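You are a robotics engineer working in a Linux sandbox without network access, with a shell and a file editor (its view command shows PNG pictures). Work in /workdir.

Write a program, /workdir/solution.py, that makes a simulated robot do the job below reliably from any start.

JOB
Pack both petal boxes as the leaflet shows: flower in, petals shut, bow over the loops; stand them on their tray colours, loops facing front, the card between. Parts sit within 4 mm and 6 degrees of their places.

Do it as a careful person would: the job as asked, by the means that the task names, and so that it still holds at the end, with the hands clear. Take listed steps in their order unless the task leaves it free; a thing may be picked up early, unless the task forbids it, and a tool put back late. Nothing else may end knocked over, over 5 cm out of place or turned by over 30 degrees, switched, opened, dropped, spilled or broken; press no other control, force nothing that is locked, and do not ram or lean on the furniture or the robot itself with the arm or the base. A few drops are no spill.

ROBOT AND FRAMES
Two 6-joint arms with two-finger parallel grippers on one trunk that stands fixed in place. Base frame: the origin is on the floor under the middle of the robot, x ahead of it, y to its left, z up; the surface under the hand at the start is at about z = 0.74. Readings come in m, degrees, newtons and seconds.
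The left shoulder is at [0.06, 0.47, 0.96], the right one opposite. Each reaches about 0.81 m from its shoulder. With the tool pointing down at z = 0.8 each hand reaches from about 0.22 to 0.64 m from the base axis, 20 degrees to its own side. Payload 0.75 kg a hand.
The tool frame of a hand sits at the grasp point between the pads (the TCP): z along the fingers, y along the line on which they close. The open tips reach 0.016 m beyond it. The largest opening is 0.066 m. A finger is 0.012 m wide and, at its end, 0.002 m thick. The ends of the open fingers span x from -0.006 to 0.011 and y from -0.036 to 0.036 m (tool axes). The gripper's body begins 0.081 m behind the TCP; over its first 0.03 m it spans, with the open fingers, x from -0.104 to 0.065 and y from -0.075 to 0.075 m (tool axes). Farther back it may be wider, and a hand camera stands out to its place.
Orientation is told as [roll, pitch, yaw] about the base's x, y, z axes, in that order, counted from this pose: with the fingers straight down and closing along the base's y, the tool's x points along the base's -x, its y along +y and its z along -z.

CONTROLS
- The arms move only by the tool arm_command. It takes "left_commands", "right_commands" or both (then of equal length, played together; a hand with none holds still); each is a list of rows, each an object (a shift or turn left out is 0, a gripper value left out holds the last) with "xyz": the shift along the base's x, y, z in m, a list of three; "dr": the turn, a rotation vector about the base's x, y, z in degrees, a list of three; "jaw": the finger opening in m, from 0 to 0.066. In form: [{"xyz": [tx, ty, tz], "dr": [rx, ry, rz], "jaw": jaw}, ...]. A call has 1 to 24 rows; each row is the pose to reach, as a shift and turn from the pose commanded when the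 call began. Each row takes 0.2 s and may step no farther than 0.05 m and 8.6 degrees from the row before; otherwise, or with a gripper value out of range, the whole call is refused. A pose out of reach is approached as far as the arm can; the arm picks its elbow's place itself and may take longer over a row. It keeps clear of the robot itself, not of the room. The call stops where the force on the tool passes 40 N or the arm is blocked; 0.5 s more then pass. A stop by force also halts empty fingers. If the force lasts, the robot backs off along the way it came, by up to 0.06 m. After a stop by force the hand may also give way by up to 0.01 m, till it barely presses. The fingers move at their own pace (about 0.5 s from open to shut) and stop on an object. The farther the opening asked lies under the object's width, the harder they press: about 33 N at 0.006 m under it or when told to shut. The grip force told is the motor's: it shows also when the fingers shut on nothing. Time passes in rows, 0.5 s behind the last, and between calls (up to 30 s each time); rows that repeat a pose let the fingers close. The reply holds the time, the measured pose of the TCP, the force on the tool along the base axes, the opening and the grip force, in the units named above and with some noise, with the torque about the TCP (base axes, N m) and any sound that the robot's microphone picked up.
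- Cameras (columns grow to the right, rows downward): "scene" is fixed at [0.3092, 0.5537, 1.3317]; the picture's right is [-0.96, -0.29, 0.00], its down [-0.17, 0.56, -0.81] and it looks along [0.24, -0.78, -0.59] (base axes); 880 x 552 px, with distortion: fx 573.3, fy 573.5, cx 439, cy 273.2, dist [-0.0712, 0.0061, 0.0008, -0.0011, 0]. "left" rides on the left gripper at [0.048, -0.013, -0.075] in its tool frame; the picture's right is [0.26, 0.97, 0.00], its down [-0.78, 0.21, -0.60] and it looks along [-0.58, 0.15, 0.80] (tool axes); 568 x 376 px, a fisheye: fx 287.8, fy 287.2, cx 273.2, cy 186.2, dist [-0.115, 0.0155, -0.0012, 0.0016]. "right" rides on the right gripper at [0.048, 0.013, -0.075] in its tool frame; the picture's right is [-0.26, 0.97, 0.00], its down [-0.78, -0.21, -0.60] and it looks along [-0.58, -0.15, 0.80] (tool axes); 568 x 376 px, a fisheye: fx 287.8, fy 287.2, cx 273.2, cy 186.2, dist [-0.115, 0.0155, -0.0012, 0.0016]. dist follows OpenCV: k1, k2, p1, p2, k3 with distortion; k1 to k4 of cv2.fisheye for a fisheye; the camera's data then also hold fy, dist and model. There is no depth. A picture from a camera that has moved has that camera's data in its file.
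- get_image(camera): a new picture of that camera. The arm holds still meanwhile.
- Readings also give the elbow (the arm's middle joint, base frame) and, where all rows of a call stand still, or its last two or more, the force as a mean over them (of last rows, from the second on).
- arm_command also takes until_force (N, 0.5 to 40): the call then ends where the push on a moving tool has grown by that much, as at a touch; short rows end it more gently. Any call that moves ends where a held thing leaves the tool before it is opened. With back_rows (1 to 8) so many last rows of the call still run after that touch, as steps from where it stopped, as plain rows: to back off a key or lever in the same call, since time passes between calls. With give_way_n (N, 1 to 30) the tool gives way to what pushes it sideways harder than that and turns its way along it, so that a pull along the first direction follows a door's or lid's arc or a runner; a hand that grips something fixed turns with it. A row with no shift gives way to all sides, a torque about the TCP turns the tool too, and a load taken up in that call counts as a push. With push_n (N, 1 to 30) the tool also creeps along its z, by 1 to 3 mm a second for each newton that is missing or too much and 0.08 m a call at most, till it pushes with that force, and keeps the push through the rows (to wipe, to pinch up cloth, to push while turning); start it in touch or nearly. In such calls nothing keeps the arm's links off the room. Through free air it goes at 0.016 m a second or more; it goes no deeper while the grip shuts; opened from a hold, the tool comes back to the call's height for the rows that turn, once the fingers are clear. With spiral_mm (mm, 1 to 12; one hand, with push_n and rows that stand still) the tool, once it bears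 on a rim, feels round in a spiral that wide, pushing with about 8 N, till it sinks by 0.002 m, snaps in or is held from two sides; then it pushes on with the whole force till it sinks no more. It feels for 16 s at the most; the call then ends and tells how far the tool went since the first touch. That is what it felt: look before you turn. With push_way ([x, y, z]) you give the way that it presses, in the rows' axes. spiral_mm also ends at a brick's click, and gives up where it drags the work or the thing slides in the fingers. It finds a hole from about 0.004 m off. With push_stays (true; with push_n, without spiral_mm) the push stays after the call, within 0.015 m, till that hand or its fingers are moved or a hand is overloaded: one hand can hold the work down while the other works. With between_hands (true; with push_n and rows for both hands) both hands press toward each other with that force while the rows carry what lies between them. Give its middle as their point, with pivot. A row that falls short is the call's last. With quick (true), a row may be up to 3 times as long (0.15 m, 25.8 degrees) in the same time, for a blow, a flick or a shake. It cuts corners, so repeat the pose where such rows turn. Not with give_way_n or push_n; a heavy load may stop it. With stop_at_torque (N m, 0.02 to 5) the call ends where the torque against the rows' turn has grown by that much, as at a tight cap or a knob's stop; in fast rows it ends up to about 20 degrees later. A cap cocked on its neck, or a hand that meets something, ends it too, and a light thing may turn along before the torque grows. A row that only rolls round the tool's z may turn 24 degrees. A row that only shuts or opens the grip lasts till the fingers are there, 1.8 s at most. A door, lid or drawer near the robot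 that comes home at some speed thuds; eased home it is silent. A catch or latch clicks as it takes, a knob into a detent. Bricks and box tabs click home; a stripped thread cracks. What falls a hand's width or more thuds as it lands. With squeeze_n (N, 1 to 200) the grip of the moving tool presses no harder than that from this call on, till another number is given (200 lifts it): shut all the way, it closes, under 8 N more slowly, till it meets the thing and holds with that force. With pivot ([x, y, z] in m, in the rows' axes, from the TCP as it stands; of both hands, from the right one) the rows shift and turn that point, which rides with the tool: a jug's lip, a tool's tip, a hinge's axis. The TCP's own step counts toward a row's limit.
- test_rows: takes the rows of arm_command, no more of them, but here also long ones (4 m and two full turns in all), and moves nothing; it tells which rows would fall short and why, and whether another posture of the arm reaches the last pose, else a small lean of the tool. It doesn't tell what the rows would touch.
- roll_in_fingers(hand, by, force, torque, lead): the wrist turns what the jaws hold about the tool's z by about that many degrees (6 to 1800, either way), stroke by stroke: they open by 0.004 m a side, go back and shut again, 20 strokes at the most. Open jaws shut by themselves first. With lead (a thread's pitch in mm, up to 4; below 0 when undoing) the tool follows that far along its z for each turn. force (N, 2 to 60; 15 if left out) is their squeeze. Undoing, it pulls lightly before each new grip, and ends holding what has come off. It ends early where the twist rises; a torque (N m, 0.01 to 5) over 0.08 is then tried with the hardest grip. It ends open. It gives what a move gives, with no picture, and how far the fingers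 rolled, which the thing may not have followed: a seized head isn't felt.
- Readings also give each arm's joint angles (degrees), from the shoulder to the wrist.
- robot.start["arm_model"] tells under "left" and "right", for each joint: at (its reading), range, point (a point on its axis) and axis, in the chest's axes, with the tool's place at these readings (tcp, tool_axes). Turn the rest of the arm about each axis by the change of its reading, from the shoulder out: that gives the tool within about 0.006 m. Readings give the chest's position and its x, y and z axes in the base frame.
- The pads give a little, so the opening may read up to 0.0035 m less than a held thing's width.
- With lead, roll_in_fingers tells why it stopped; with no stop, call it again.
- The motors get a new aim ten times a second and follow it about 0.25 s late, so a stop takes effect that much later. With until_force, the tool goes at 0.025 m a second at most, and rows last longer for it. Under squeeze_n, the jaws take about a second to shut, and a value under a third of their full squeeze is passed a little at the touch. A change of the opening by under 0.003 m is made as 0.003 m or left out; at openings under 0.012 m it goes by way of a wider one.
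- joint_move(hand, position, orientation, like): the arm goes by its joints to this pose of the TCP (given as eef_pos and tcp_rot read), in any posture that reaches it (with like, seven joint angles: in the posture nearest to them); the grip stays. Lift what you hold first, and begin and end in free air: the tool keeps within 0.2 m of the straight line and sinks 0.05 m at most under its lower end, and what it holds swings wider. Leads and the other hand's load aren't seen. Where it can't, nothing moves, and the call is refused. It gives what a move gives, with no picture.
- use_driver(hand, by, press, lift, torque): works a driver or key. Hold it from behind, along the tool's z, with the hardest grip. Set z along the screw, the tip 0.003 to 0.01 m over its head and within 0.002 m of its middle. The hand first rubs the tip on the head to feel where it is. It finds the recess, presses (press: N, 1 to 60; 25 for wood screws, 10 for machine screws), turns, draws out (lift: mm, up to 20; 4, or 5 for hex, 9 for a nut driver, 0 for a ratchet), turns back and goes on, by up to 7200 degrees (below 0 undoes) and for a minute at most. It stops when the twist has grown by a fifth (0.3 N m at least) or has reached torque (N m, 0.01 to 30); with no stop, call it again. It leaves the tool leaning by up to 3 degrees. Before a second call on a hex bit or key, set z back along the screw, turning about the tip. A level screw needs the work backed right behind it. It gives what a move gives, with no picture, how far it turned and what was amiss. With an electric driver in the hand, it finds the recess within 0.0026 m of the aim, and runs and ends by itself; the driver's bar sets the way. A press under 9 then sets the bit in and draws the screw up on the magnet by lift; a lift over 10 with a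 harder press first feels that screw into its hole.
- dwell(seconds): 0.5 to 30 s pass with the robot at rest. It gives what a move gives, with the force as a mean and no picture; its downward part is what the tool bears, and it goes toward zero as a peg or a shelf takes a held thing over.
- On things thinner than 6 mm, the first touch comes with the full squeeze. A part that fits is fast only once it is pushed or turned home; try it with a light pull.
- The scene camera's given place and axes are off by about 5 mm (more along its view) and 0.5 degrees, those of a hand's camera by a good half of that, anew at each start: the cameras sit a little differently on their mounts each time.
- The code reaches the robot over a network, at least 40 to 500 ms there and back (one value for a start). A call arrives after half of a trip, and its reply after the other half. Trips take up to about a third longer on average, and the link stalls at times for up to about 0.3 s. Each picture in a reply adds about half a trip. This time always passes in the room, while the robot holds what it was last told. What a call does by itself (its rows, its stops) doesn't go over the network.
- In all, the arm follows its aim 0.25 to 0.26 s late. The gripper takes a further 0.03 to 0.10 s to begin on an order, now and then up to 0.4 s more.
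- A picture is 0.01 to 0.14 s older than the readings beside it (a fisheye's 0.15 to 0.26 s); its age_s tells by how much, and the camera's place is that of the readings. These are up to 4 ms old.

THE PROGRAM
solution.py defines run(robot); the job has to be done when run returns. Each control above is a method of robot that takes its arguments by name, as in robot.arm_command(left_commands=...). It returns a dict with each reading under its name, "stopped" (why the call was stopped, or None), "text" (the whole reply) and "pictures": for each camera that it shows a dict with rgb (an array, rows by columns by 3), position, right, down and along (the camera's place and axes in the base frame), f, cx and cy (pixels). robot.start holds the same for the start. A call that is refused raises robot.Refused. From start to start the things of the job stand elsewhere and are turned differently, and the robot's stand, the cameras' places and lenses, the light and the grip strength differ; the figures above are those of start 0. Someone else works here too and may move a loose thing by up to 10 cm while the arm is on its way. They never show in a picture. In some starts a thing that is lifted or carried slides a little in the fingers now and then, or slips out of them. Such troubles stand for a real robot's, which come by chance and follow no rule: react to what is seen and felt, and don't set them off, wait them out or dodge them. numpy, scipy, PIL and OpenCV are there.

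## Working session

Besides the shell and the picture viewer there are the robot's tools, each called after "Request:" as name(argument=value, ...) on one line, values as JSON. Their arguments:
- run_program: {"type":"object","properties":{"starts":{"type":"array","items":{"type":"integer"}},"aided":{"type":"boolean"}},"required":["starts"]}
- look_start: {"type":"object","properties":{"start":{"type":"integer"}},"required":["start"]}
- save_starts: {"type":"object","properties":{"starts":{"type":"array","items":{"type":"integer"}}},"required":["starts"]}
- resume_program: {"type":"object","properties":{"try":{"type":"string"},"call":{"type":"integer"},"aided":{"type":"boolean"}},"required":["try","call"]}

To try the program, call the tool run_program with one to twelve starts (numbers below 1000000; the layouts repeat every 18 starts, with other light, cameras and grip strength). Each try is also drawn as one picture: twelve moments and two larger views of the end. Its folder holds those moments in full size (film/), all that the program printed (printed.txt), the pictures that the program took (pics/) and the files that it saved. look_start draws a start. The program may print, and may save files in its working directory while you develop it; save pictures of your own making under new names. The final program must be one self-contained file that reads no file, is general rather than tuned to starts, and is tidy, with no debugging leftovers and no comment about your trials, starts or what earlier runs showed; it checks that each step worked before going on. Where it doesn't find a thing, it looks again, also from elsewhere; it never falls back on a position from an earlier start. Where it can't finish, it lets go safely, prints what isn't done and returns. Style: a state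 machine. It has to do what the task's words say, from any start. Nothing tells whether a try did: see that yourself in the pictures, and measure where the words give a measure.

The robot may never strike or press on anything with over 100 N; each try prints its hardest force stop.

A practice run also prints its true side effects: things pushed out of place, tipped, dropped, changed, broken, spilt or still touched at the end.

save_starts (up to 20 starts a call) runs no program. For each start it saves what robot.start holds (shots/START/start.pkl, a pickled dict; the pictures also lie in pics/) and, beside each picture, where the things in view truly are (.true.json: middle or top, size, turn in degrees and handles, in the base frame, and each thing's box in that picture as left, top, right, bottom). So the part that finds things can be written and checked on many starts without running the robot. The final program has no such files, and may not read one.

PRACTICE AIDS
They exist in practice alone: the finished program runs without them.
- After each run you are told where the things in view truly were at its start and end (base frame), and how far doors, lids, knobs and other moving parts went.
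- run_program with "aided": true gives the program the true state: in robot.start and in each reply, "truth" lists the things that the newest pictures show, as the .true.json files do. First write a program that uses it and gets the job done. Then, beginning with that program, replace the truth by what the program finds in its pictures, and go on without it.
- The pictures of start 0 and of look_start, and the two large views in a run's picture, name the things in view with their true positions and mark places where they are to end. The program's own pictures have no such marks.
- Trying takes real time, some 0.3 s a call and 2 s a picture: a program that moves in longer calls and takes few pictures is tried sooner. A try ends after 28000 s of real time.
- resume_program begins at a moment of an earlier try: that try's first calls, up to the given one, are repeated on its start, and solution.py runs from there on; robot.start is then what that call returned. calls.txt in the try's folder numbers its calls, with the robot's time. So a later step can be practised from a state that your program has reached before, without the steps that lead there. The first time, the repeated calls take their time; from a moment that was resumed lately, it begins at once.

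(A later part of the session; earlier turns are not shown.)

```bash
cd /workdir; cat src/c_moves.py src/e_run.py
```

```text
# ---------------------------------------------------------------- where a hand can be

ORIGIN = np.zeros(3), np.eye(3)


def at_tip(tip, R):
    """The tool pose that has the fingers' ends at this point."""
    return np.asarray(tip, float) - R @ TIP, R


def tip_of(pose):
    return pose[0] + pose[1] @ TIP


def drawn_back(pose, by):
    return pose[0] - pose[1][:, 2] * by, pose[1]


def raised(pose, by):
    return pose[0] + UP * by, pose[1]


def no_lower(pose, height):
    return raised(pose, max(0.0, height - tip_of(pose)[2]))


def carried(pose, start, end):
    """Where a pose goes that rides on a frame which moves from start to end."""
    spin = end[1] @ start[1].T
    return end[0] + spin @ (pose[0] - start[0]), spin @ pose[1]


HAND_CORNERS = np.array([[x, y * side, z] for x, y, z in ((0.03, 0.075, -0.065), (-0.03, 0.075, -0.065), (0.03, 0.075, -0.11),
                                                          (-0.03, 0.075, -0.11), (0.068, 0.03, -0.07), (0.068, 0.03, -0.11),
                                                          (-0.112, 0.021, -0.1)) for side in (-1, 1)])
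STAND_FRONT, STAND_TOP = 0.179, 0.864       # the robot's own stand, with a margin


def strain(hand, pose):
    """How awkward a pose is for an arm; infinite where the arm cannot take it."""
    found = postures(hand, *pose)
    wrist, corners = pose[0] - HAND * pose[1][:, 2], pose[0] + HAND_CORNERS @ pose[1].T
    if (not found or not within_limits(found[0]) or abs(found[0][5]) > 162 or found[0][4] < 15 or wrist[0] < 0.19
            or np.any((corners[:, 0] < STAND_FRONT) & (corners[:, 2] < STAND_TOP))):
        return np.inf
    stretch = np.linalg.norm(wrist - shoulder(hand))
    return (max(0, stretch - 0.52) / 0.04) ** 2 + (max(0, 0.25 - wrist[0]) / 0.05) ** 2 + (found[0][5] / 160) ** 4


def gap(pose, jaw, points):
    """About how far the hand stays from the points."""
    x, y, z = ((points - pose[0]) @ pose[1]).T
    y, back = np.abs(y) - jaw / 2, TIP[2] - z
    fingers = np.max([-0.0013 - 0.33 * back - x, x - 0.0088 - 0.21 * back, -y, y - 0.002 - 0.39 * back, -back], 0)
    body = np.max([np.abs(x) - 0.027, y - 0.045, 0.071 - back], 0)
    cameras = np.max([x - 0.068, -0.113 - x, y + jaw / 2 - 0.03, np.where(x > 0, 0.085, 0.11) - back], 0)
    return min(fingers.min(), body.min(), cameras.min())


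def crowding(pose, jaw, points):
    room = gap(pose, jaw, points)
    return np.inf if room < 0.002 else (max(0, 0.012 - room) / 0.004) ** 2


def from_line(points, a, b):
    """The level distances of points from the line between a and b."""
    way = (b - a)[:2]
    t = np.clip((points[:, :2] - a[:2]) @ way / (way @ way + 1e-9), 0, 1)
    return np.linalg.norm(points[:, :2] - a[:2] - t[:, None] * way, axis=1)


# ---------------------------------------------------------------- how things are gripped

Grip = namedtuple("Grip", "jaw squeeze widths release radius hang")
GRIPS = {"box": Grip(0.02, 10, (-1, 0.006), 0.02, 0.1, 0.035),
         "shut box": Grip(OPEN, 8, (0.049, 0.058), OPEN, 0.04, 0),
         "loops": Grip(0.026, 10, (-1, 0.007), 0.02, 0.04, 0),
         "flower": Grip(0.056, 6, (0.028, 0.041), 0.047, 0.02, 0),
         "bow": Grip(0.06, 8, (0.02, 0.056), 0.058, 0.03, 0),
         "card": Grip(0.024, 10, (-1, 0.005), 0.016, 0.036, 0.002),
         "tray": Grip(0.042, 10, (0.046, 0.067), 0.042, 0.14, 0)}
# How far a thing's values may be off in the hand: the fingers centre and square it, but it may slide between them.
IN_HAND = {"flower": [0.004, 0.0015, 0.004, 0.1, 0.1, 0.1], "bow": [0.004, 0.0007, 0.004, 2, 1.5, 4],
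           "box": [0.003, 0.001, 0.003, 2, 1.5, 3, 2, 2, 2, 2], "card": [0.005, 0.0003, 0.001, 0.5, 0.5, 4, 0.0001]}
Transfer = namedtuple("Transfer", "cost hand pick goal")
Held = namedtuple("Held", "hand name grip inside")      # inside: the thing's frame in the tool's


def leaning(point, low, axes, leans):
    """Grips about a point, leaning round the line on which the fingers close, with the tips down to low."""
    for R in (axes, axes @ Rz(180)):
        for lean in leans:
            tool = R @ Ry(lean)
            depth = (point[2] - low - 0.005 * abs(np.sin(np.radians(lean)))) / -tool[2, 2]
            yield (lean / 22) ** 2, at_tip(point + tool[:, 2] * depth, tool)


def grips(name, values):
    """The poses in which a thing can be taken, each with a cost."""
    kind, (p, R) = kind_of(name), frame(values)
    if kind == "box":
        for k in (1, 3):
            origin, axes = petal_frame(k, values[6 + k])
            tip = p + R @ (origin + axes @ [0.0095, 0, 0.044])
            for roll in (90, -90):
                for lean in (0, 12, -12):
                    yield (lean / 10) ** 2, at_tip(tip, R @ pointing(90 * k + 180, 15, roll) @ Ry(lean))
    elif kind == "flower":
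        waist, low = (0.015, 0.007) if name == "rose" else (0.008, 0.003)
        for toward in range(0, 180, 30):
            yield from leaning(p + UP * waist, p[2] + low, pointing(toward, 0), (0, 15, -15, 30, -30))
    elif kind == "bow":
        for across, extra in ((0, 0), (90, 8)):
            for cost, pose in leaning(p + UP * 0.006, p[2] + 0.003, R @ Rz(across) @ DOWN, (0, 12, -12, 24, -24, 36, -36)):
                yield cost + extra, pose
    elif kind == "card":
        for tilt in (0, 4, -4, 8, -8, 12, -12):
            for cost, pose in leaning(p + UP * 0.044, p[2] + 0.034, R @ turn([tilt, 0, 0]) @ DOWN, (0, 10, -10, 20, -20, 30, -30)):
                yield cost + (tilt / 4) ** 2, pose
    else:
        for x in POCKET_AT.values():
            for diagonal in (45, -45):
                yield from leaning(p + R @ [x, 0, 0.013], p[2] + 0.008, R @ pointing(diagonal, 0), range(-40, 41, 10))


# The leaflet leans away at the back of the table, and other work lies at its left end.
LEAFLET = np.array([[0.63 + 0.55 * z, y, TABLE + z] for z in np.arange(0.02, 0.27, 0.03) for y in np.arange(-0.24, 0.3, 0.03)])
OTHER_WORK = np.array([[x, y, TABLE + z] for x in np.arange(0.22, 0.5, 0.02) for y, z in ((0.47, 0.03), (0.5, 0.06), (0.54, 0.06))])


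class Hands:
    """Moves the hands round what stands on the table, and takes things from place to place."""

    def __init__(self, robot):
        self.arms = Arms(robot)
        self.eyes = Eyes(robot, self.arms)
        self.world = self.eyes.world
        self.holder = None          # the frame of the card's holder
        self.holding = None
        self.taken_from = None      # the held thing's frame when it was taken
        self.slipped = False        # whether the robot has felt it leave the fingers
        self.packed = set()         # things that have become part of a box

    def points(self, name, values=None):
        """Points on a thing."""
        values = self.world[name] if values is None else values
        if name == "tray":
            return placed(TRAY, *frame(values))[1]
        return np.vstack([shape[1] for shape in looks_of(name, values, UP).values()])

    def obstacles(self, *but):
        known = [self.points(name) for name in THINGS if self.eyes.sightings[name] and name not in (*but, *self.packed)]
        return np.vstack(known + [LEAFLET, OTHER_WORK] + ([placed(HOLDER, *self.holder)[1]] if self.holder else []))

    def together(self, paths, step=0.02, **options):
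        """Move hands through their waypoints."""
        stop = self.arms.play({hand: self.arms.plan(hand, path, step) for hand, path in paths.items()}, **options)
        if stop:
            self.slipped |= "left the tool" in stop
            raise Trouble(f"a move was stopped: {stop}")

    def go(self, hand, *waypoints, **options):
        self.together({hand: waypoints}, **options)

    def hover(self, hand, pose):
        """Stop exactly at a pose in free air."""
        self.go(hand, pose, pose)
        self.arms.settle({hand: pose})

    def feel_down(self, hand, pose, depth):
        """Lower a hand from a pose in small steps, until something stops it or it has gone this deep."""
        stalls, height = 0, self.arms[hand].pose[0][2]
        while stalls < 2 and height > pose[0][2] - depth:
            self.go(hand, (np.r_[pose[0][:2], height - 0.0025], pose[1]), free=False)
            before, height = height, self.arms[hand].pose[0][2]
            stalls = stalls + 1 if before - height < 0.001 else 0

    def rest_pose(self, hand):
        return at_tip([0.27, -0.45 * SIDE[hand], TABLE + 0.2], pointing(0, 0))

    def park(self, hand):
        if np.linalg.norm(self.arms[hand].pose[0] - self.rest_pose(hand)[0]) > 0.03:
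            self.travel(hand, self.rest_pose(hand), alone=False)

    def travel(self, hand, goal, jaw=OPEN, alone=True):
        """Take an empty hand to a pose, over whatever stands between."""
        if alone:
            self.park(OTHER[hand])
        start, points = self.arms[hand].pose, self.obstacles()
        far = np.linalg.norm(start[0] - goal[0]) > 0.06 or np.linalg.norm(turn_of(goal[1] @ start[1].T)) > 25
        if not far:
            return self.go(hand, (*goal, jaw))
        self.eyes.new_posture(hand)
        near = (from_line(points, start[0], goal[0]) < 0.11) & (points[:, 2] < TABLE + 0.11) & (points[:, 0] < 0.63)
        height = max(points[near, 2], default=TABLE) + 0.04
        start = self.arms[hand].pose
        out = drawn_back(start, min(0.05, max(0, height - tip_of(start)[2])))
        ends = [postures(hand, *no_lower(pose, height)) for pose in (out, goal)]
        if not all(ends):
            raise Trouble(f"the {hand} arm cannot rise over the things")
        a, b = ends[0][0], ends[1][0]
        fine = [no_lower(forward(hand, a + (b - a) * t), height) for t in np.linspace(0, 1, 41)]
        effort = np.cumsum([max(np.linalg.norm(p[0] - q[0]) / 0.038, np.linalg.norm(turn_of(p[1] @ q[1].T)) / 6.8)
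                            for p, q in zip(fine, fine[1:])])
        shares = np.interp(np.linspace(0, effort[-1], int(effort[-1]) + 2), np.r_[0, effort], np.linspace(0, 1, 41))
        across = [(*no_lower(forward(hand, a + (b - a) * t), height), jaw) for t in shares]
        self.go(hand, out, across[0][:2], *across, across[-1], (*goal, jaw), step=0.042)

    def look(self, hand, *names):
        """Take a picture with a hand's camera; gives those of the things that show."""
        view = self.eyes.view(hand)
        return [name for name in names if self.eyes.sight(view, name)]

    def carrying_height(self, name, points, a, b):
        """How high the fingers' ends have to be to take a thing over the points that lie between a and b."""
        kind = kind_of(name)
        points = points[points[:, 0] < 0.63]
        away = from_line(points, a, b) - 0.05 * (kind == "box")
        under = max(points[away < GRIPS[kind].radius + 0.012, 2], default=TABLE)
        beside = max(points[away < 0.12, 2], default=TABLE)
        return max(under + {"box": 0.04, "card": 0.036}.get(kind, 0.007) + GRIPS[kind].hang + 0.014, beside - 0.045)

    def route(self, hand, name, start, end):
        """Waypoints that carry a thing from one tool pose to above another, or None.

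        The way is level; where the arm is too stretched for that, it first rises only as far as it must.
        """
        points, lift, a, b = self.obstacles(name), GRIPS[kind_of(name)].hang + 0.02, tip_of(start), tip_of(end)
        level = max(self.carrying_height(name, points, a, b), a[2] + lift, b[2] + lift + 0.005)
        first = max(self.carrying_height(name, points, a, a + (b - a) * 0.3), a[2] + lift)
        spin = heading((end[1] @ start[1].T)[:, 0])
        rest = turn_of(end[1] @ (Rz(spin) @ start[1]).T)
        for low in (level, first):
            for way in (spin, spin - 360 * np.sign(spin)):
                count = int(max(np.linalg.norm((b - a)[:2]) / 0.026, abs(way) / 6.5)) + 1
                poses = [at_tip(np.r_[(a + (b - a) * t)[:2], np.interp(t, [0, 0.2], [low, level])], turn(rest * t) @ Rz(way * t) @ start[1])
                         for t in np.linspace(0, 1, count + 1)]
                if all(strain(hand, pose) < np.inf for pose in poses) and self.arms[hand].joint_path(poses, postures(hand, *poses[0])[0]):
                    return poses
        return None

    def plan(self, name, goals, *hosts):
        """The easiest way to take a thing to one of the goals (cost, frame), or None; hosts are to receive it."""
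        values, points = self.world[name], self.obstacles(name, *hosts)
        kind, now = kind_of(name), frame(values)
        jaw, goals = GRIPS[kind].jaw, sorted(goals, key=lambda goal: goal[0])
        picks = []
        for cost, pose in grips(name, values):
            costs = {hand: cost + strain(hand, pose) + 0.2 * strain(hand, drawn_back(pose, 0.08)) for hand in SIDE}
            if min(costs.values()) < np.inf:
                near = crowding(pose, jaw, points)
                picks += [(cost + near, hand, pose) for hand, cost in costs.items()]
        best = Transfer(1e3, None, None, None)
        for cost, hand, pose in sorted(picks, key=lambda pick: pick[0]):
            for extra, goal in goals:
                if cost + extra >= best.cost:
                    break
                place = carried(pose, now, goal)
                total = cost + extra + strain(hand, place) + np.linalg.norm(turn_of(goal[1] @ now[1].T)) / 200
                if total < best.cost:
                    total += crowding(place, GRIPS[kind].release, points)
                if total < best.cost and (kind == "tray" or self.route(hand, name, pose, place)):
                    best = Transfer(total, hand, pose, goal)
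        return best if best.hand else None

    def reach_for(self, name, goals, *hosts):
        """Bring a hand before a thing and look at it there, until it is where the grip was planned for."""
        for _ in range(4):
            transfer = self.plan(name, goals, *hosts)
            if transfer is None:
                raise Trouble(f"no grip takes the {name} where it is to go")
            before = frame(self.world[name])
            self.travel(transfer.hand, drawn_back(transfer.pick, 0.09 if kind_of(name) in ("box", "tray") else 0.07))
            if not self.look(transfer.hand, name):
                self.eyes.lose(name)
                raise Trouble(f"the {name} is not where it was")
            now = frame(self.world[name])
            if np.linalg.norm(now[0] - before[0]) < 0.012 and np.linalg.norm(turn_of(now[1] @ before[1].T)) < 7:
                return transfer._replace(pick=carried(transfer.pick, before, now))
        raise Trouble(f"the {name} does not stay in place")

    def close_on(self, name, transfer, grip=None):
        hand, grip = transfer.hand, grip or GRIPS[kind_of(name)]
        before = (*drawn_back(transfer.pick, 0.028), grip.jaw)
        self.go(hand, before, before, before, squeeze_n=grip.squeeze)
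        self.go(hand, transfer.pick, step=0.008)
        width = self.arms.jaw(hand, OPEN if name == "tray" else 0, squeeze_n=grip.squeeze)
        if not grip.widths[0] < width < grip.widths[1]:
            self.arms.jaw(hand, grip.jaw)
            raise Trouble(f"the grip on the {name} is {width * 1000:.0f} mm wide")
        self.hold(hand, name, grip)

    def hold(self, hand, name, grip):
        """Note how a thing sits between the fingers."""
        self.taken_from, self.slipped = frame(self.world[name]), False
        self.holding = Held(hand, name, grip, carried(self.taken_from, self.arms[hand].pose, ORIGIN))

    def still_held(self):
        """The fingers' width tells it, but not for thin card."""
        least = self.holding.grip.widths[0]
        return self.arms[self.holding.hand].width > least if least > 0 else not self.slipped

    def feel_held(self):
        if not self.still_held():
            raise Trouble(f"the {self.holding.name} has slipped out of the fingers")

    def held_frame(self):
        return carried(self.holding.inside, ORIGIN, self.arms[self.holding.hand].pose)

    def pose_for(self, goal):
        """The tool pose that puts the held thing into this frame."""
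        return carried(ORIGIN, self.holding.inside, goal)

    def expect(self, name, where, spread, more=None):
        """Believe a thing to be in this frame, give or take the spread of its six values and of its petals."""
        more = self.world[name][6:] if more is None else more
        self.world.put(name, np.r_[values_of(*where), more],
                       np.r_[spread[:6], [spread[6] if kind_of(name) == "box" else 0.0005] * len(more)])

    def check_held(self, *others):
        """Look how the thing sits in the fingers, and at others; gives whether all of them show."""
        hand, name, _, (p, R) = self.holding
        self.feel_held()
        kind, view = kind_of(name), self.eyes.view(hand)
        seen = [self.eyes.sight(view, other) for other in others]
        view.in_hand = True
        values = np.r_[values_of(DOWN @ p, DOWN @ R), [0] if kind == "card" else self.world[name][6:]]
        values[[1, 3, 4]] = 0, 90 * np.round(values[3] / 90), 0
        fit = self.eyes.attempt(view, name, values, np.array(IN_HAND[kind]), (24, 16, 10, 6, 4, 3))
        if fit.fitting < 0.5 or fit.in_sight < 0.2:
            return False
        self.holding = self.holding._replace(inside=carried(frame(fit.x[self.world.at[name]]), self.world.camera(view, fit.x),
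                                                            mounted(hand, self.world[hand + " mount"])))
        return all(seen)

    def touch_down(self, level):
        """Lower the held thing on to a level, which tells how deep it hangs in the fingers, and raise it again."""
        hand = self.holding.hand
        pose = self.arms[hand].pose
        start = raised(pose, level + 0.009 - self.held_frame()[0][2])
        self.go(hand, start)
        self.feel_down(hand, start, 0.016)
        p, R = self.held_frame()
        self.holding = self.holding._replace(inside=carried((np.r_[p[:2], level], R), self.arms[hand].pose, ORIGIN))
        self.go(hand, raised(self.arms[hand].pose, 0.006), pose, free=False)

    def carry(self, goal):
        """Lift the held thing and bring it over its goal."""
        hand, name = self.holding[:2]
        route = self.route(hand, name, self.arms[hand].pose, self.pose_for(goal))
        if route is None:
            raise Trouble(f"the {name} cannot be carried to its goal")
        self.eyes.loose.discard(name)
        self.go(hand, route[0], step=0.012)
        self.feel_held()
        self.eyes.new_posture(hand)
        self.go(hand, *route, step=0.035)
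        self.feel_held()

    def let_go(self, spread):
        """Open the fingers, draw the hand back and expect the thing where it was let go."""
        hand, name, grip, _ = self.holding
        kind, where = kind_of(name), self.held_frame()
        self.arms.jaw(hand, grip.release)
        self.holding = None
        pose = self.arms[hand].pose
        self.go(hand, drawn_back(pose, 0.03), step=0.01)
        self.go(hand, (*drawn_back(pose, 0.09 if kind in ("box", "tray") else 0.07), OPEN), squeeze_n=200)
        self.expect(name, where, spread)


# ---------------------------------------------------------------- the state machine

class State(Enum):
    WAKE = "cameras calibrated"
    SURVEY = "parts found"
    CLEAR = "room made for the tray"
    FETCH_TRAY = "tray within reach of both hands"
    SET_OUT = "{} box set out"
    FLOWER = "flower in the {} box"
    SINK = "{} box's petals raised"
    SHUT = "petals shut"
    BOW = "bow over the {} box's loops"
    SEAT = "packed boxes in their pockets"
    STAND = "boxes on their colours, loops facing front"
    CARD = "card between the boxes"
    UPRIGHT = "card upright"
    TIGHTEN = "petals shut at the end"
    CHECK = "last check"
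    RECOVER = "hands emptied after a trouble"
    FINISH = "hands clear"
    END = ""


Task = namedtuple("Task", "state colour", defaults=[None])
PLAN = [Task(State.WAKE), Task(State.SURVEY), Task(State.CLEAR), Task(State.FETCH_TRAY),
        *[Task(state, colour) for colour in POCKET_AT for state in (State.SET_OUT, State.FLOWER, State.SINK)],
        Task(State.SHUT), *[Task(State.BOW, colour) for colour in POCKET_AT],
        Task(State.SEAT), Task(State.STAND), Task(State.CARD), Task(State.UPRIGHT), Task(State.TIGHTEN), Task(State.CHECK)]
TRIES = 5       # how often one task may fail before the job is given up


class Job:
    """Goes from task to task of the plan; a trouble leads by way of RECOVER back to the first that is not done."""

    def __init__(self, robot):
        self.packer = packer = Packer(robot)
        self.amiss = (Trouble, robot.Refused)
        self.task, self.done, self.failures = PLAN[0], set(), Counter()
        self.actions = {
            State.WAKE: packer.wake, State.SURVEY: packer.survey, State.CLEAR: packer.clear,
            State.FETCH_TRAY: packer.fetch_tray, State.SET_OUT: packer.set_out, State.FLOWER: packer.flower,
            State.SINK: packer.sink, State.SHUT: packer.shut, State.BOW: packer.bow, State.SEAT: packer.seat,
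            State.STAND: packer.stand, State.CARD: packer.card, State.UPRIGHT: packer.upright, State.TIGHTEN: packer.tighten,
            State.CHECK: self.check, State.RECOVER: self.recover, State.FINISH: packer.let_all_go}

    def check(self):
        """Touching the card eases the petals, so they are then tightened and checked once more."""
        if self.packer.upright():
            self.done.discard(Task(State.TIGHTEN))
            raise Trouble("the card had leant over")

    def recover(self):
        """Things may have moved, and a bow only goes over loops that are still together."""
        if self.left_to_do()[0].state is State.BOW:
            self.done.discard(Task(State.SHUT))
        self.done -= {Task(State.SURVEY), Task(State.CLEAR), Task(State.FETCH_TRAY), Task(State.SEAT)}
        self.packer.let_all_go()

    def left_to_do(self):
        return [task for task in PLAN if task not in self.done]

    def step(self):
        task = self.task
        try:
            self.actions[task.state](*filter(None, [task.colour]))
        except self.amiss as trouble:
            print(f"{task.state.name}: {trouble}")
            self.failures[task] += 1
            if self.failures[task] < TRIES:
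                self.task = task if task.state is State.FINISH else Task(State.RECOVER)
            else:
                self.task = Task(State.END if task.state is State.FINISH else State.FINISH)
        else:
            self.done.add(task)
            self.task = Task(State.END) if task.state is State.FINISH else (self.left_to_do() or [Task(State.FINISH)])[0]


def run(robot):
    job = Job(robot)
    while job.task.state is not State.END:
        job.step()
    undone = [task.state.value.format(task.colour) for task in job.left_to_do()]
    print("Not done: " + "; ".join(undone) if undone else "Both boxes are packed and on the tray, the card between them.")
```

```bash
cd /workdir; sed -n 1,360p src/d_job.py
```

```text
# ---------------------------------------------------------------- the job

FLOWER_OF = {"green": "rose", "pink": "peony"}
BENCH = np.array([0.33, 0.0, TABLE])     # here both hands can point straight down into the tray
RESTING = 0.016                          # height of an open box's floor as it rests on a pocket's rim
ABOVE, PINCH, LOOPS = 0.105, 0.022, 0.075        # the fingers' heights over a box's floor: to look, to pinch, to take the loops
BOW_SEAT = 0.058
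ROCKING = [0.001, 0.001, 0.0005, 1, 0.5, 0.5, 4, 4, 4, 4]        # how much it may have shifted there since it was seen
WEDGED, OVERTWIST = 4.0, 6.0             # a box's twist when it is wedged in its pocket; how much farther the soft wrist is sent
PLAY = 9.7                               # what both side petals of a wedged box gape together
NEARLY_SHUT, SHUT = 7.0, 5.6             # the most that a side petal may gape during the work, and at its end


def from_rectangle(points, where, half):
    """The level distances of points from a rectangle in a frame."""
    return np.linalg.norm(np.maximum(np.abs((points - where[0]) @ where[1])[:, :2] - half, 0), axis=1)


def side_profile(angle):
    """Distances from the box's middle, and heights, along a side petal."""
    origin, axes = petal_frame(0, angle)
    return (origin + SIDE_EDGE @ axes.T).T[::2]


def petal_tips(box):
    return [side_profile(angle)[0, -1] for angle in box[[7, 9]]]


def pocket_under(box):
    """The middle of the floor of the pocket against whose walls a box's petals lean."""
    out = (POCKET_RIM - POCKET_FLOOR) * np.sin(np.radians(box[6:]))
    return np.r_[box[:2], TABLE + POCKET_FLOOR] + Rz(box[3]) @ np.r_[out[:2] - out[2:], 0] / 2


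def nearest(goals, to):
    return min(goals, key=lambda goal: np.abs(goal[1][1] - to[1]).sum())[1]


class Packer(Hands):
    """The steps of the job; each checks its own outcome and raises Trouble where it is amiss."""

    def __init__(self, robot):
        super().__init__(robot)
        self.robot = robot
        self.tray_fetched = False
        self.bows = {}              # the bow that sits on each box
        self.wedged = False         # whether the pockets keep the boxes shut
        self.unseated = set()       # the packed boxes that may not sit in their pockets
        self.surveys = 0

    # ------------------------------------------------------------ looking

    def missing(self, names=THINGS):
        return [name for name in names if self.eyes.sightings[name] < 2]

    def take_in(self, view):
        for name in THINGS:
            if name in self.eyes.loose:
                self.eyes.sight(view, name)
        if self.eyes.sightings["card"] and "card" in self.eyes.loose:
            card = self.world["card"]
            self.holder = np.r_[card[:2], TABLE], Rz(card[3])

    def wake(self):
        start = self.robot.start["pictures"]
        for hand in SIDE:
            self.eyes.view(hand, start[hand])
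        self.take_in(self.eyes.view("scene", start["scene"]))
        for hand in SIDE:
            self.arms.jump(hand, postures(hand, *raised(self.rest_pose(hand), 0.025))[0])

    def survey(self):
        """Look over the table, each time from other places; after the first time only until nothing is missing."""
        self.take_in(self.eyes.view("scene"))
        lower, aside = 0.03 * (self.surveys % 3), 20 * (self.surveys % 2)
        for hand, side in SIDE.items():
            for x, y, yaw, tilt in ((0.26, 0.12, 15, 0), (0.38, 0.15, 60, 15), (0.5, 0.28, -15, 0), (0.52, 0.36, 105, 0)):
                if self.missing() or not self.surveys:
                    self.travel(hand, at_tip([x, -y * side, TABLE + 0.26 - lower], pointing((yaw - aside) * side, tilt)))
                    self.take_in(self.eyes.view(hand))
        self.surveys += 1
        if self.missing(THINGS if self.tray_fetched else ("green box", "pink box", "tray", "card")):
            raise Trouble("not found: " + ", ".join(self.missing()))

    # ------------------------------------------------------------ making room

    def bench(self):
        """The tray's frame while it is worked on."""
        return BENCH, Rz(90 * np.sign(wrap(self.world["tray"][3])))

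    def lane(self, start, end):
        """Frames along which the tray slides clear of the card's holder."""
        holder = placed(HOLDER, *self.holder)[1]
        lanes = []
        for corner in ((start[0] + end[0]) / 2, np.r_[start[0][0], end[0][1:]], np.r_[end[0][0], start[0][1:]]):
            middle = corner, turn(turn_of(end[1] @ start[1].T) / 2) @ start[1]
            frames = [start] + between(start, middle, 0.012, 2) + between(middle, end, 0.012, 2)
            lanes.append((min(0.015, *(from_rectangle(holder, where, TRAY_HALF).min() for where in frames)), frames))
        return max(lanes, key=lambda lane: lane[0])[1]

    def room_left(self, points):
        """How far points stay from the places that the tray and the open boxes on it need."""
        lane = [] if self.tray_fetched else self.lane(frame(self.world["tray"]), self.bench())[::2]
        return np.min([from_rectangle(points, self.bench(), half) for half in ((0.19, 0.04), (0.14, 0.075))]
                      + [from_rectangle(points, where, TRAY_HALF) for where in lane], 0)

    def pocket(self, colour, z=0.0):
        p, R = frame(self.world["tray"])
        return p + R @ [POCKET_AT[colour], 0, z]

    def side_of(self, colour):
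        """1 where this colour's pocket lies to the left on the bench, -1 to the right."""
        return np.sign(self.bench()[1][1, 0] * POCKET_AT[colour])

    def bow_of(self, colour):
        spare = [name for name in BOWS if name not in self.bows.values()]
        return self.bows.get(colour) or max(spare, key=lambda name: self.world[name][1] * self.side_of(colour))

    def free_spots(self, name, toward, in_lane=False):
        """Goals on the table for a thing, the cheaper the nearer to a point."""
        kind, now = kind_of(name), self.world[name]
        others = cKDTree(self.obstacles(name)[:, :2])
        own = self.points(name, lying(name)[0])[::7]
        middles = np.array([[x, y, TABLE] for x in np.arange(0.25, 0.56, 0.025) for y in np.arange(-0.425, 0.43, 0.025)])
        away = np.linalg.norm(middles[:, :2] - toward, axis=1)
        goals = []
        for yaw in range(0, 180, 45 if kind == "box" else 180):
            outlines = (middles[:, None] + own @ Rz(yaw).T) * [1, 1, 0]
            apart = others.query(outlines[..., :2])[0].min(1)
            free = (apart > 0.018) & (np.abs(outlines[..., 1]).max(1) < 0.465) & (outlines[..., 0].min(1) > STAND_FRONT + 0.008)
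            if in_lane:
                free &= away < np.linalg.norm(now[:2] - toward) - 0.05
            else:
                free &= self.room_left(outlines.reshape(-1, 3)).reshape(len(middles), -1).min(1) > 0.024
            costs = 12 * away + 60 * np.maximum(0, 0.045 - apart)
            turns = (yaw, yaw + 180) if kind == "box" else now[3] + np.arange(0, 360, 45)
            goals += [(cost, (middle, Rz(a))) for cost, middle in zip(costs[free], middles[free]) for a in turns]
        return goals

    def set_aside(self, name, goals, *hosts):
        transfer = self.reach_for(name, goals, *hosts)
        self.close_on(name, transfer)
        self.carry(transfer.goal)
        self.go(transfer.hand, raised(self.pose_for(transfer.goal), 0.001), step=0.01)
        self.let_go([0.005, 0.005, 0.0003, 4, 0.2, 0.2, 4])
        self.lay_flat(name)
        if not self.look(transfer.hand, name):
            self.eyes.fallen.add(name)
            self.eyes.lose(name)
            raise Trouble(f"the {name} is not where it was put")

    def lay_flat(self, name):
        """Believe a thing to lie on the table, about where it is thought to be."""
        values, spread = lying(name)
        values[[0, 1, 3]], spread[:2] = self.world[name][[0, 1, 3]], 0.006
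        self.world.put(name, values, spread * np.r_[1, 1, 1, 0.5, 1, 1, [2] * (len(values) - 6)])
        self.eyes.loose.add(name)
        self.eyes.fallen.discard(name)

    def ways_to_clear(self, blocking, bays):
        """Moves that make way, as (thing, goals, the most it may cost), the most useful first."""
        boxes = [name for name in blocking if kind_of(name) == "box"]
        small = [name for name in bays if kind_of(name) != "box" and self.eyes.sightings[name]]
        for name in boxes:
            yield name, self.free_spots(name, bays[name]), 6
        for box in boxes:
            for name in small:
                if np.linalg.norm(self.world[name][:2] - bays[box]) < 0.11:
                    yield name, [goal for goal in self.free_spots(name, bays[box] * 1.3)
                                 if np.linalg.norm(goal[1][0][:2] - bays[box]) > 0.135], 12
            yield box, self.free_spots(box, bays[box], in_lane=True), 12
        for name in blocking:
            yield name, self.free_spots(name, bays[name]), np.inf

    def bay(self, colour):
        """About where things wait for the arm that packs this box."""
        return np.array([0.3, 0.3 * self.side_of(colour)])

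    def bays(self):
        return {name: self.bay(colour) for colour, flower in FLOWER_OF.items()
                for name in (colour + " box", flower, self.bow_of(colour)) if name in self.eyes.loose}

    def blocking(self):
        """The things that lie on the table in the tray's way."""
        tray = frame(self.world["tray"])
        return [name for name in THINGS if name in self.bays() and self.eyes.sightings[name]
                and from_rectangle(self.world[name][None, :3], tray, TRAY_HALF)[0] > 0 and self.room_left(self.points(name)).min() < 0.012]

    def on_bench(self):
        p, R = frame(self.world["tray"])
        return np.linalg.norm(p - BENCH) < 0.02 and abs(turn_of(R @ self.bench()[1].T)[2]) < 8

    def clear(self):
        """Move the things that lie in the tray's way."""
        if all(colour + " box" in self.eyes.loose for colour in POCKET_AT):
            self.tray_fetched = self.on_bench()
        for _ in range(14):
            for name, goals, limit in self.ways_to_clear(self.blocking(), self.bays()):
                transfer = self.plan(name, goals)
                if transfer and transfer.cost < limit:
                    self.set_aside(name, goals)
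                    break
            else:
                break
        if self.blocking():
            raise Trouble("cannot clear away: " + ", ".join(self.blocking()))
        if self.missing():
            raise Trouble("not found: " + ", ".join(self.missing()))

    def fetch_tray(self):
        """Open the fingers into the corners of a pocket and slide the tray to the bench."""
        if self.tray_fetched:
            return
        self.take_in(self.eyes.view("scene"))
        transfer = self.reach_for("tray", [(0, self.bench())])
        if self.blocking():
            raise Trouble("in the tray's way: " + ", ".join(self.blocking()))
        hand, start = transfer.hand, frame(self.world["tray"])
        self.close_on("tray", transfer)
        self.go(hand, *[self.pose_for(where) for where in self.lane(start, transfer.goal)], free=False)
        self.let_go([0.005, 0.005, 0.0003, 3, 0.2, 0.2])
        self.lay_flat("tray")
        if not self.look(hand, "tray"):
            self.eyes.lose("tray")
            raise Trouble("the tray is not where it was slid")
        if not self.on_bench():
            raise Trouble("the tray did not come along")
        self.tray_fetched = True

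    # ------------------------------------------------------------ the flowers

    def within_reach(self, name, goals, colour):
        """Hand a thing over by way of the table where no arm takes it to its goal with ease."""
        transfer = self.plan(name, goals, colour + " box")
        if name in self.eyes.loose and (transfer is None or transfer.cost > 7):
            self.set_aside(name, self.free_spots(name, self.bay(colour)), colour + " box")

    def set_out(self, colour):
        """Rest the open box on its pocket, with the loops along the tray."""
        name = colour + " box"

        def goals():
            return [(0, (self.pocket(colour, RESTING), Rz(self.world["tray"][3] + a))) for a in (0, 180)]
        self.within_reach(name, goals(), colour)
        for _ in range(4):
            transfer = self.reach_for(name, goals())
            hand = transfer.hand
            self.close_on(name, transfer)
            self.carry(transfer.goal)
            before = self.pocket(colour)
            self.look(hand, "tray")
            if np.linalg.norm(self.pocket(colour) - before) > 0.02:
                raise Trouble("the tray has been moved")
            place = self.pose_for(nearest(goals(), transfer.goal))
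            self.hover(hand, raised(place, 0.03))
            self.go(hand, raised(place, 0.002), step=0.008)
            self.let_go([0.003, 0.003, 0.0007, 3, 2, 2, 9])
            if name not in self.look(hand, name, "tray"):
                self.eyes.lose(name)
                raise Trouble(f"the {name} is not on its pocket")
            box = self.world[name]
            if (np.linalg.norm((box[:3] - self.pocket(colour))[:2]) < 0.0035 and np.hypot(*box[4:6]) < 5
                    and abs(wrap(box[3] - self.world["tray"][3], 180)) < 4):
                return self.eyes.loose.discard("tray")
        raise Trouble(f"the {name} does not sit square on its pocket")

    def flower(self, colour):
        """Stand the flower in the middle of the box."""
        name, box = FLOWER_OF[colour], colour + " box"

        def goals():
            return [(0, (self.world[box][:3] + UP * 0.001, Rz(self.world[name][3] + a))) for a in range(0, 360, 30)]
        self.within_reach(name, goals(), colour)
        for _ in range(4):
            transfer = self.reach_for(name, goals(), box)
            hand = transfer.hand
            self.close_on(name, transfer)
            self.carry(transfer.goal)
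            self.world.loosen(box, ROCKING)
            self.check_held(box)
            place = self.pose_for((self.world[box][:3] + UP * 0.001, transfer.goal[1]))
            self.hover(hand, raised(place, 0.01))
            self.go(hand, place, step=0.005)
            self.let_go([0.003, 0.003, 0.001, 0.1, 0.1, 0.1])
            self.world.loosen(box, ROCKING)
            if len(self.look(hand, box, name)) < 2:
                raise Trouble(f"the {name} does not show in its box")
            if np.linalg.norm(self.world[name][:2] - self.world[box][:2]) < 0.002:
                return self.packed.add(name)
        raise Trouble(f"the {name} does not stand in the middle of its box")

    # ------------------------------------------------------------ the petals

    def hand_of(self, colour):
        return "left" if self.side_of(colour) > 0 else "right"

    def faces_front(self, colour):
        return abs(wrap(self.world[colour + " box"][3] - self.world["tray"][3], 180)) > 45

    def twist_of(self, colour):
        """How far a box is from square with its pocket."""
        return wrap(self.world[colour + " box"][3] - self.world["tray"][3], 90)

    def tool_over(self, colour, twist=None):
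        """Tool axes that close on a box's side petals and leave room for the other hand."""
        yaw = self.world[colour + " box"][3] + (0 if twist is None else twist - self.twist_of(colour))
        wish = 0 if self.faces_front(colour) else 90 * self.side_of(colour)
        return pointing(wish + wrap(yaw - wish, 180), 0)

    def see_packed_box(self, view, colour):
        """The bow hides much of its box, but tells where it stands."""
        name, bow = colour + " box", self.bows[colour]
        self.expect(bow, self.seat_of_bow(colour), [0.004, 0.004, 0.006, 12, 3, 3] if colour in self.unseated else [0.003, 0.003, 0.0005, 2, 3, 3])
        if not self.eyes.sight(view, bow):
            return False
        floor, yaw = self.world[bow][:3] - UP * BOW_SEAT, self.world[name][3] + wrap(self.world[bow][3] - self.world[name][3], 180)
        if floor[2] > TABLE + POCKET_FLOOR + 0.005:
            self.unseated.add(colour)
        else:
            floor[2] = TABLE + POCKET_FLOOR
        self.expect(name, (floor, Rz(yaw)), [0.001, 0.001, 0.0003, 1.5, 0.2, 0.2, 4])
        if floor[2] == TABLE + POCKET_FLOOR and self.eyes.choose(
                view, name, [[*floor, yaw, 0, 0, 0, a, 0, b] for a, b in ((5, 5), (14, 14), (25, 4), (4, 25))],
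                [0.0015, 0.0015, 0.0003, 1.5, 0.2, 0.2, 0.5, 6, 0.5, 6], (12, 8, 5, 3, 3)):
            self.unseated.discard(colour)
        self.wedged &= self.world[name][[7, 9]].sum() < 22 and colour not in self.unseated
        return True

    def see_box(self, hand, colour):
        name, view = colour + " box", self.eyes.view(hand)
        self.world.loosen(name, [0.001, 0.001, 0.0003, 1.5, 0, 0, 4, 4, 4, 4])
        if not (self.see_packed_box(view, colour) if colour in self.bows else self.eyes.sight(view, name)):
            raise Trouble(f"the {name} does not show on the tray")

    def over_box(self, colour, alone=True):
        """Bring its hand over a box and look at it from there."""
        name, hand = colour + " box", self.hand_of(colour)
        for _ in range(4):
            place = self.world[name][:3]
            self.travel(hand, at_tip(place + UP * ABOVE, self.tool_over(colour)), alone=alone)
            self.see_box(hand, colour)
            if np.linalg.norm(self.world[name][:3] - place) < 0.008:
                return
        raise Trouble(f"the {name} does not stay in place")

    def press_flower(self, colour, start, end):
        """Press lightly on a flower, with shut fingers, so that it goes from one place to another; then rise and look."""
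        hand, R = self.hand_of(colour), self.tool_over(colour) @ Ry(3)
        top = UP * (FLOWERS[FLOWER_OF[colour]][0][..., 2].max() + 0.001)
        self.arms.jaw(hand, 0)
        self.go(hand, at_tip(start + top + UP * 0.02, R), step=0.012)
        self.go(hand, at_tip(start + top + UP * 0.007, R), step=0.003)
        self.go(hand, at_tip(start + top - UP * 0.001, R), *[at_tip(end + top, R)] * 2, step=0.002, free=False)
        self.go(hand, raised(self.arms[hand].pose, 0.008), step=0.002, free=False)
        above = at_tip(end + UP * ABOVE, R)
        self.go(hand, above, (*above, OPEN), step=0.012)
        return self.eyes.view(hand)
```

```bash
cd /workdir; sed -n 361,690p src/d_job.py
```

```text
    def sink(self, colour):
        """Press the box, by its flower, down into the middle of its pocket, whose rim raises the petals."""
        name = colour + " box"
        self.over_box(colour)
        for level in (0.011, 0.0098, 0.0086, 0.0074):
            box = self.world[name]
            flat = box[6:].mean() > 60
            start = np.r_[self.world[FLOWER_OF[colour] if flat else name][:2], box[2]]
            end = np.r_[start[:2] + np.clip((self.pocket(colour) - start)[:2], -0.003, 0.003), TABLE + level]
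            view = self.press_flower(colour, start, end)
            guesses = [[*end[:2], TABLE + z, box[3], 0, 0, *[angle] * 4]
                       for z, angle in ((level - 0.002, 18), (level, 30), (RESTING - 0.001, 55))]
            if not self.eyes.choose(view, name, guesses, [0.002, 0.002, 0.0015, 2, 1.5, 1.5, 9, 9, 9, 9], (20, 12, 8, 5, 3, 3)):
                raise Trouble(f"the {name} does not show in its pocket")
            if sum(petal_tips(self.world[name])) < OPEN + 0.004:
                return
        raise Trouble(f"the {name}'s petals stay too wide for the fingers")

    def both(self, function):
        """For each hand, what a function gives for the colour of its box."""
        return {self.hand_of(colour): function(colour) for colour in POCKET_AT}

    def way_round(self, colour):
        """Waypoints that slide the fingers down the outside of a box's side petals.

        Where these gape widely, the hand leans, and the lower finger first pushes the wider petal in.
        """
        box, R, (radii, heights) = self.world[colour + " box"], self.tool_over(colour), side_profile(9)
        tips, narrowest = petal_tips(box), OPEN if self.wedged else 0.055
        wider = Rz(box[3])[:, 1] * (1 if tips[0] > tips[1] else -1)
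        middle, sweep = box[:3] + wider * abs(tips[0] - tips[1]) / 2, max(0, (sum(tips) - OPEN) / 2 + 0.007)
        leant = turn(np.cross(UP, wider) * 11 * (sweep > 0)) @ R
        return [at_tip(middle + wider * sweep * side + UP * z, axes) for side, z, axes in (
            (1, 0.09, leant), (1, 0.078, leant), (1, 0.066, leant), (1, 0.066, leant), (1, 0.055, leant), (1, 0.055, leant),
            (-1, 0.055, leant), (-1, 0.055, leant), (-1, 0.047, R))] + [
            (*at_tip(pocket_under(box) + UP * z, R), np.clip(2 * np.interp(z, heights, radii) + 0.003, narrowest, OPEN))
            for z in np.arange(0.044, PINCH, -0.004)]

    def straddle(self):
        """Bring each hand's fingers round its box."""
        for colour in sorted(POCKET_AT, key=lambda colour: abs(self.arms[self.hand_of(colour)].pose[0][1])):
            self.over_box(colour, alone=False)
            if colour in self.unseated:
                raise Trouble(f"the {colour} box does not sit in its pocket")
        self.together(self.both(self.way_round), free=False, squeeze_n=5, until_force=15)
        for colour in POCKET_AT:
            box = self.world[colour + " box"]
            self.expect(colour + " box", (pocket_under(box), Rz(box[3])), [0.001] * 3 + [1] * 4, [0] * 4)
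        self.centre(0.0008)

    def centre(self, within):
        """Centre the hands on their boxes, and leave their joints without strain."""
        goals = self.both(lambda colour: at_tip(self.world[colour + " box"][:3] + UP * PINCH,
                                                self.tool_over(colour, WEDGED * self.side_of(colour) if self.wedged else None)))
        self.together({hand: [goal, goal] for hand, goal in goals.items()})
        self.arms.settle(goals, within)
        self.arms.relax()

    def pinch(self):
        """Press the side petals shut, so gently that the flowers do not shift."""
        least, most = GRIPS["shut box"].widths
        self.arms.jaws(SIDE, 0, squeeze_n=3)
        for hand in SIDE:
            if not least < self.arms[hand].width < most:
                self.wedged = False
                raise Trouble(f"the {hand} hand's grip on its box is {self.arms[hand].width * 1000:.0f} mm wide")

    def wedge(self):
        """Twist the pinched boxes, against each other so that the tray stays, until the pockets' walls shut the loop
        petals and keep all four shut; then ease the fingers off."""
        twists = self.both(lambda colour: OVERTWIST + (0 if self.wedged else WEDGED - self.twist_of(colour) * self.side_of(colour)))
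        self.arms.jaws(SIDE, 0, squeeze_n=20)
        self.arms.roll({hand: [angle / 2, angle, angle] for hand, angle in twists.items()})
        self.arms.jaws(SIDE, 0, 2, squeeze_n=1.5)
        self.arms.jaws(SIDE, OPEN, 2)
        self.arms.roll({hand: [-OVERTWIST] * 2 for hand in SIDE})
        self.wedged = True
        for colour in POCKET_AT:
            box = self.world[colour + " box"]
            self.expect(colour + " box", (box[:3], Rz(box[3] + WEDGED * self.side_of(colour) - self.twist_of(colour))), [0.001] * 3 + [1] * 4)

    def side_petals(self, colour):
        """Measure the side petals' angles of a box that stands between its hand's fingers; None where they don't show."""
        name, view = colour + " box", self.eyes.view(self.hand_of(colour))
        box = gauge(view, self.world.camera(view), colour, self.world[name])
        if box is None:
            return None
        self.expect(name, (np.r_[box[:2], TABLE + POCKET_FLOOR], Rz(box[3])), [0.001, 0.001, 0.0003, 1, 0.2, 0.2, 1], box[6:])
        return box[[7, 9]] if box[7] + box[9] > PLAY - 1 else None      # less than the play: a finger touches one

    def gape(self):
        """The side petals' angles of both boxes, which also tell where the tray has crept."""
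        angles = {colour: self.side_petals(colour) for colour in POCKET_AT}
        green, pink = (pocket_under(self.world[colour + " box"]) for colour in POCKET_AT)
        self.expect("tray", (np.r_[(green + pink)[:2] / 2, TABLE], Rz(heading(pink - green))), [0.002, 0.002, 0.0003, 1, 0.2, 0.2])
        return angles

    def off_centre(self, colour):
        box, pose = self.world[colour + " box"], self.arms[self.hand_of(colour)].pose
        return (abs((tip_of(pose) - box[:3]) @ Rz(box[3])[:, 1]) > 0.0015
                or np.linalg.norm(turn_of(pose[1] @ self.tool_over(colour).T)) > 3)

    def toward_wider(self, colour, angles):
        """A shift that takes a box toward the side petal which gapes more."""
        lopsided = 0 if angles is None else angles[0] - angles[1]
        return Rz(self.world[colour + " box"][3])[:, 1] * np.clip(0.0002 * lopsided, -0.0006, 0.0006)

    def even_out(self, limit):
        """Wedge the straddled boxes anew until no side petal gapes over the limit."""
        unseen = 0
        for cycle in range(12):
            angles = self.gape()
            if any(pair is None for pair in angles.values()):
                unseen += 1
            elif np.max(list(angles.values())) <= limit + 0.03 * cycle:
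                return self.rise()
            if unseen > 2:
                raise Trouble("the gaps between the petals do not show")
            if not cycle or any(map(self.off_centre, POCKET_AT)):
                self.centre(0.0004)
            self.arms.shift(self.both(lambda colour: self.toward_wider(colour, angles[colour])))
            self.pinch()
            self.wedge()
        raise Trouble("the petals do not stay shut")

    def rise(self):
        """Draw the open fingers up from round the boxes."""
        self.together({hand: [raised(self.arms[hand].pose, z) for z in np.linspace(0, ABOVE - PINCH, 7)] for hand in SIDE}, squeeze_n=200)

    def shut(self, limit=NEARLY_SHUT):
        """Press the side petals shut, then the loop petals."""
        self.straddle()
        if not self.wedged:
            self.pinch()
            self.wedge()
        self.even_out(limit)

    def tighten(self):
        self.shut(SHUT)

    # ------------------------------------------------------------ bows, places and card

    def seat_of_bow(self, colour, yaw=0):
        box = self.world[colour + " box"]
        return box[:3] + UP * BOW_SEAT, Rz(box[3] + yaw)

    def slide_in(self, goal, height, deeper, step):
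        """Lower the held thing straight into a frame from a height; gives whether it went in, else it is raised again."""
        hand, place = self.holding.hand, self.pose_for(goal)
        width = self.arms[hand].width
        self.go(hand, raised(place, height + 0.007))
        self.hover(hand, raised(place, height))
        self.go(hand, *[raised(place, -deeper)] * 2, step=step, free=False)
        if self.arms[hand].pose[0][2] < place[0][2] + 0.005 and abs(self.arms[hand].width - width) < 0.002:
            return True
        self.go(hand, raised(place, height + 0.007), step=0.01, free=False)
        return False

    def bow(self, colour):
        """Slide a bow down over both loops."""
        name, box = self.bow_of(colour), colour + " box"

        def goals():
            return [(0, self.seat_of_bow(colour, a)) for a in (0, 180)]
        self.within_reach(name, goals(), colour)
        transfer = self.reach_for(name, goals(), box)
        hand = transfer.hand
        self.close_on(name, transfer)
        self.carry(transfer.goal)
        p, R = self.arms[hand].pose
        for back in (0.03, 0.045, 0.015):
            self.go(hand, (p - back * R[:, 0] * [1, 1, 0], R))
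            if self.check_held(box) and self.slide_in(nearest(goals(), transfer.goal), 0.033, 0.002, 0.004):
                break
        else:
            raise Trouble(f"the bow does not slide over the {box}'s loops")
        self.let_go([0.002, 0.002, 0.002, 3, 3, 3])
        if name not in self.look(hand, box, name) or np.linalg.norm(self.world[name][:3] - self.seat_of_bow(colour)[0]) > 0.005:
            raise Trouble(f"the bow does not sit on the {box}")
        self.packed.add(name)
        self.bows[colour] = name

    def reseat(self, colour):
        """Take a packed box by its loops, square it and lower it into its pocket."""
        name, hand = colour + " box", self.hand_of(colour)

        def pick():
            box = self.world[name]
            return at_tip(box[:3] + UP * LOOPS, pointing(wrap(box[3] + 90, 180), 0))
        self.travel(hand, raised(pick(), 0.04))
        self.look(hand, "tray")
        self.see_box(hand, colour)
        floor, square = self.pocket(colour, POCKET_FLOOR), Rz(self.world[name][3] - self.twist_of(colour))
        self.close_on(name, Transfer(0, hand, pick(), None), GRIPS["loops"])
        p, R = self.holding.inside
        self.holding = self.holding._replace(inside=(p * [1, 0, 1], R))
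        self.go(hand, raised(self.arms[hand].pose, floor[2] + 0.02 - self.world[name][2]), step=0.005)
        for aside in (0, 0.002, -0.002, 0.004, -0.004):
            above = self.pose_for((floor + square @ [aside, 0, 0.016], square))
            self.go(hand, raised(above, 0.004), step=0.005)
            self.hover(hand, above)
            self.feel_down(hand, above, 0.0155)
            if self.held_frame()[0][2] < floor[2] + 0.004:
                break
            self.go(hand, raised(above, 0.004), step=0.005, free=False)
        self.let_go([0.002, 0.002, 0.002, 2, 1, 1, 6])

    def seat(self):
        """See that boxes which have slipped from the fingers sit in their pockets again."""
        for colour in sorted(self.unseated):
            self.over_box(colour)
            if colour in self.unseated:
                self.reseat(colour)

    def turn_box(self, colour):
        """Lift the pinched box out of its pocket and stand it there with the loops facing front."""
        name, hand = colour + " box", self.hand_of(colour)
        self.arms.jaw(hand, 0, squeeze_n=GRIPS["shut box"].squeeze)
        self.hold(hand, name, GRIPS["shut box"])
        self.unseated.add(colour)
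        floor, yaw = self.world[name][:3], self.world[name][3] - self.twist_of(colour)
        turned = yaw - 90 * self.side_of(colour)
        self.go(hand, *[self.pose_for((floor + UP * z, Rz(a))) for z, a in ((0, yaw), (0.021, yaw), (0.021, yaw), (0.021, turned))],
                step=0.007)
        for _ in range(3):
            self.check_held()
            if self.slide_in((floor, Rz(turned)), 0.019, 0.001, 0.003):
                break
        else:
            raise Trouble(f"the {name} does not go into its pocket")
        self.holding = None
        self.unseated.discard(colour)
        self.expect(name, (floor, Rz(turned)), [0.002, 0.002, 0.0003, 1.5, 0.2, 0.2, 1], [0, 5, 0, 5])

    def stand(self):
        """Turn one box after the other, while the other hand keeps its box shut and the tray in place."""
        self.straddle()
        if self.wedged:
            self.gape()
            self.centre(0.0004)
        self.pinch()
        self.wedged = False
        for colour in POCKET_AT:
            if not self.faces_front(colour):
                self.turn_box(colour)
        self.arms.relax()
        self.wedge()
        self.even_out(NEARLY_SHUT)

    def card(self):
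        """Stand the card in the tray's slot, turned until its ends touch both walls, which then keep it upright."""
        def goal(turned=0):
            tray, yaw = self.world["tray"], self.world["card"][3]
            return tray[:3] + UP * POCKET_FLOOR, Rz(yaw + wrap(tray[3] - yaw, 180) + turned)
        transfer = self.reach_for("card", [(0, goal())])
        hand = transfer.hand
        self.close_on("card", transfer)
        self.carry(transfer.goal)
        p, R = raised(self.pose_for(transfer.goal), 0.035)
        for back in (0, -0.012, 0.006, -0.006, 0.012, 0):
            self.go(hand, (p - R[:, 1] * HAND_CAMERA[hand][0][1] - back * R[:, 0] * [1, 1, 0], R))
            self.touch_down(TABLE + TRAY_TOP)
            if not self.check_held("tray"):
                continue
            above = raised(self.pose_for(goal()), 0.016)
            self.go(hand, raised(above, 0.007))
            self.hover(hand, above)
            self.feel_down(hand, above, 0.017)
            if self.held_frame()[0][2] < TABLE + POCKET_FLOOR + 0.004:
                break
            self.go(hand, raised(above, 0.007), step=0.01, free=False)
        else:
            raise Trouble("the card does not go into its slot")
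        self.go(hand, *[self.pose_for((self.held_frame()[0], goal(4)[1]))] * 2, free=False)
        self.arms.jaw(hand, 0, 2, squeeze_n=1.5)
        self.let_go([0.002, 0.002, 0.002, 2, 3, 3])

    def card_lean(self):
        """Look along the card from above; gives by how much it leans."""
        hand, (middle, axes) = self.hand_of("pink"), frame(self.world["tray"])
        p, R = at_tip(middle + UP * 0.096, pointing(-90 * SIDE[hand] + wrap(heading(axes[:, 0]) - 90, 180), 0))
        self.travel(hand, (p - R[:, 1] * HAND_CAMERA[hand][0][1], R))
        guesses = [[*values_of(middle + UP * POCKET_RIM - leant[:, 2] * (POCKET_RIM - POCKET_FLOOR), leant), TRAY_TOP - POCKET_FLOOR]
                   for leant in (axes @ turn([lean, 0, 0]) for lean in (-8, -4, 0, 4, 8))]
        if not self.eyes.choose(self.eyes.view(hand), "card", guesses, [0.002, 0.002, 0.0005, 1.5, 3, 3, 0.0005], (12, 8, 5, 3, 3)):
            raise Trouble("the card does not stand in its slot")
        return abs(np.degrees(np.arcsin(frame(self.world["card"])[1][:, 2] @ axes[:, 1])))

    def upright(self):
        """Set the card anew while it leans; gives whether it had to be touched."""
        for touches in range(3):
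            if self.card_lean() < 4.8:
                return touches > 0
            self.card()
        raise Trouble("the card does not stay upright")

    # ------------------------------------------------------------ after a trouble

    def put_back(self):
        """Set a thing that is still held down where it was taken; one that has slipped out is to be sought."""
        (hand, name, grip, _), held = self.holding, self.still_held()
        if held and name != "tray" and np.linalg.norm(self.held_frame()[0] - self.taken_from[0]) > 0.005:
            self.carry(self.taken_from)
            self.hover(hand, raised(self.pose_for(self.taken_from), 0.016))
            self.go(hand, self.pose_for(self.taken_from), step=0.005, free=False)
        self.let_go([0.005, 0.005, 0.001, 4, 2, 2, 6])
        if grip in (GRIPS["shut box"], GRIPS["loops"]):
            self.expect(name, (self.taken_from[0] + UP * 0.006, Rz(self.world[name][3])), [0.004, 0.004, 0.006, 12, 1, 1, 6], [0, 15, 0, 15])
        elif not held:
            self.eyes.lose(name)
        elif self.taken_from[0][2] < TABLE + 0.003:
            self.lay_flat(name)

    def let_all_go(self):
        """Empty both hands and take them out of the way."""
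        if self.holding:
            self.put_back()
        for hand in SIDE:
            if self.arms[hand].width > GRIPS["shut box"].widths[0]:
                self.arms.jaw(hand, OPEN, 2)
            pose = self.arms[hand].pose
            if tip_of(pose)[2] < TABLE + 0.11:
                self.go(hand, drawn_back(pose, TABLE + 0.11 - tip_of(pose)[2]), step=0.012, free=False)
            self.arms.jaw(hand, OPEN, squeeze_n=200)
        for hand in SIDE:
            self.park(hand)
```

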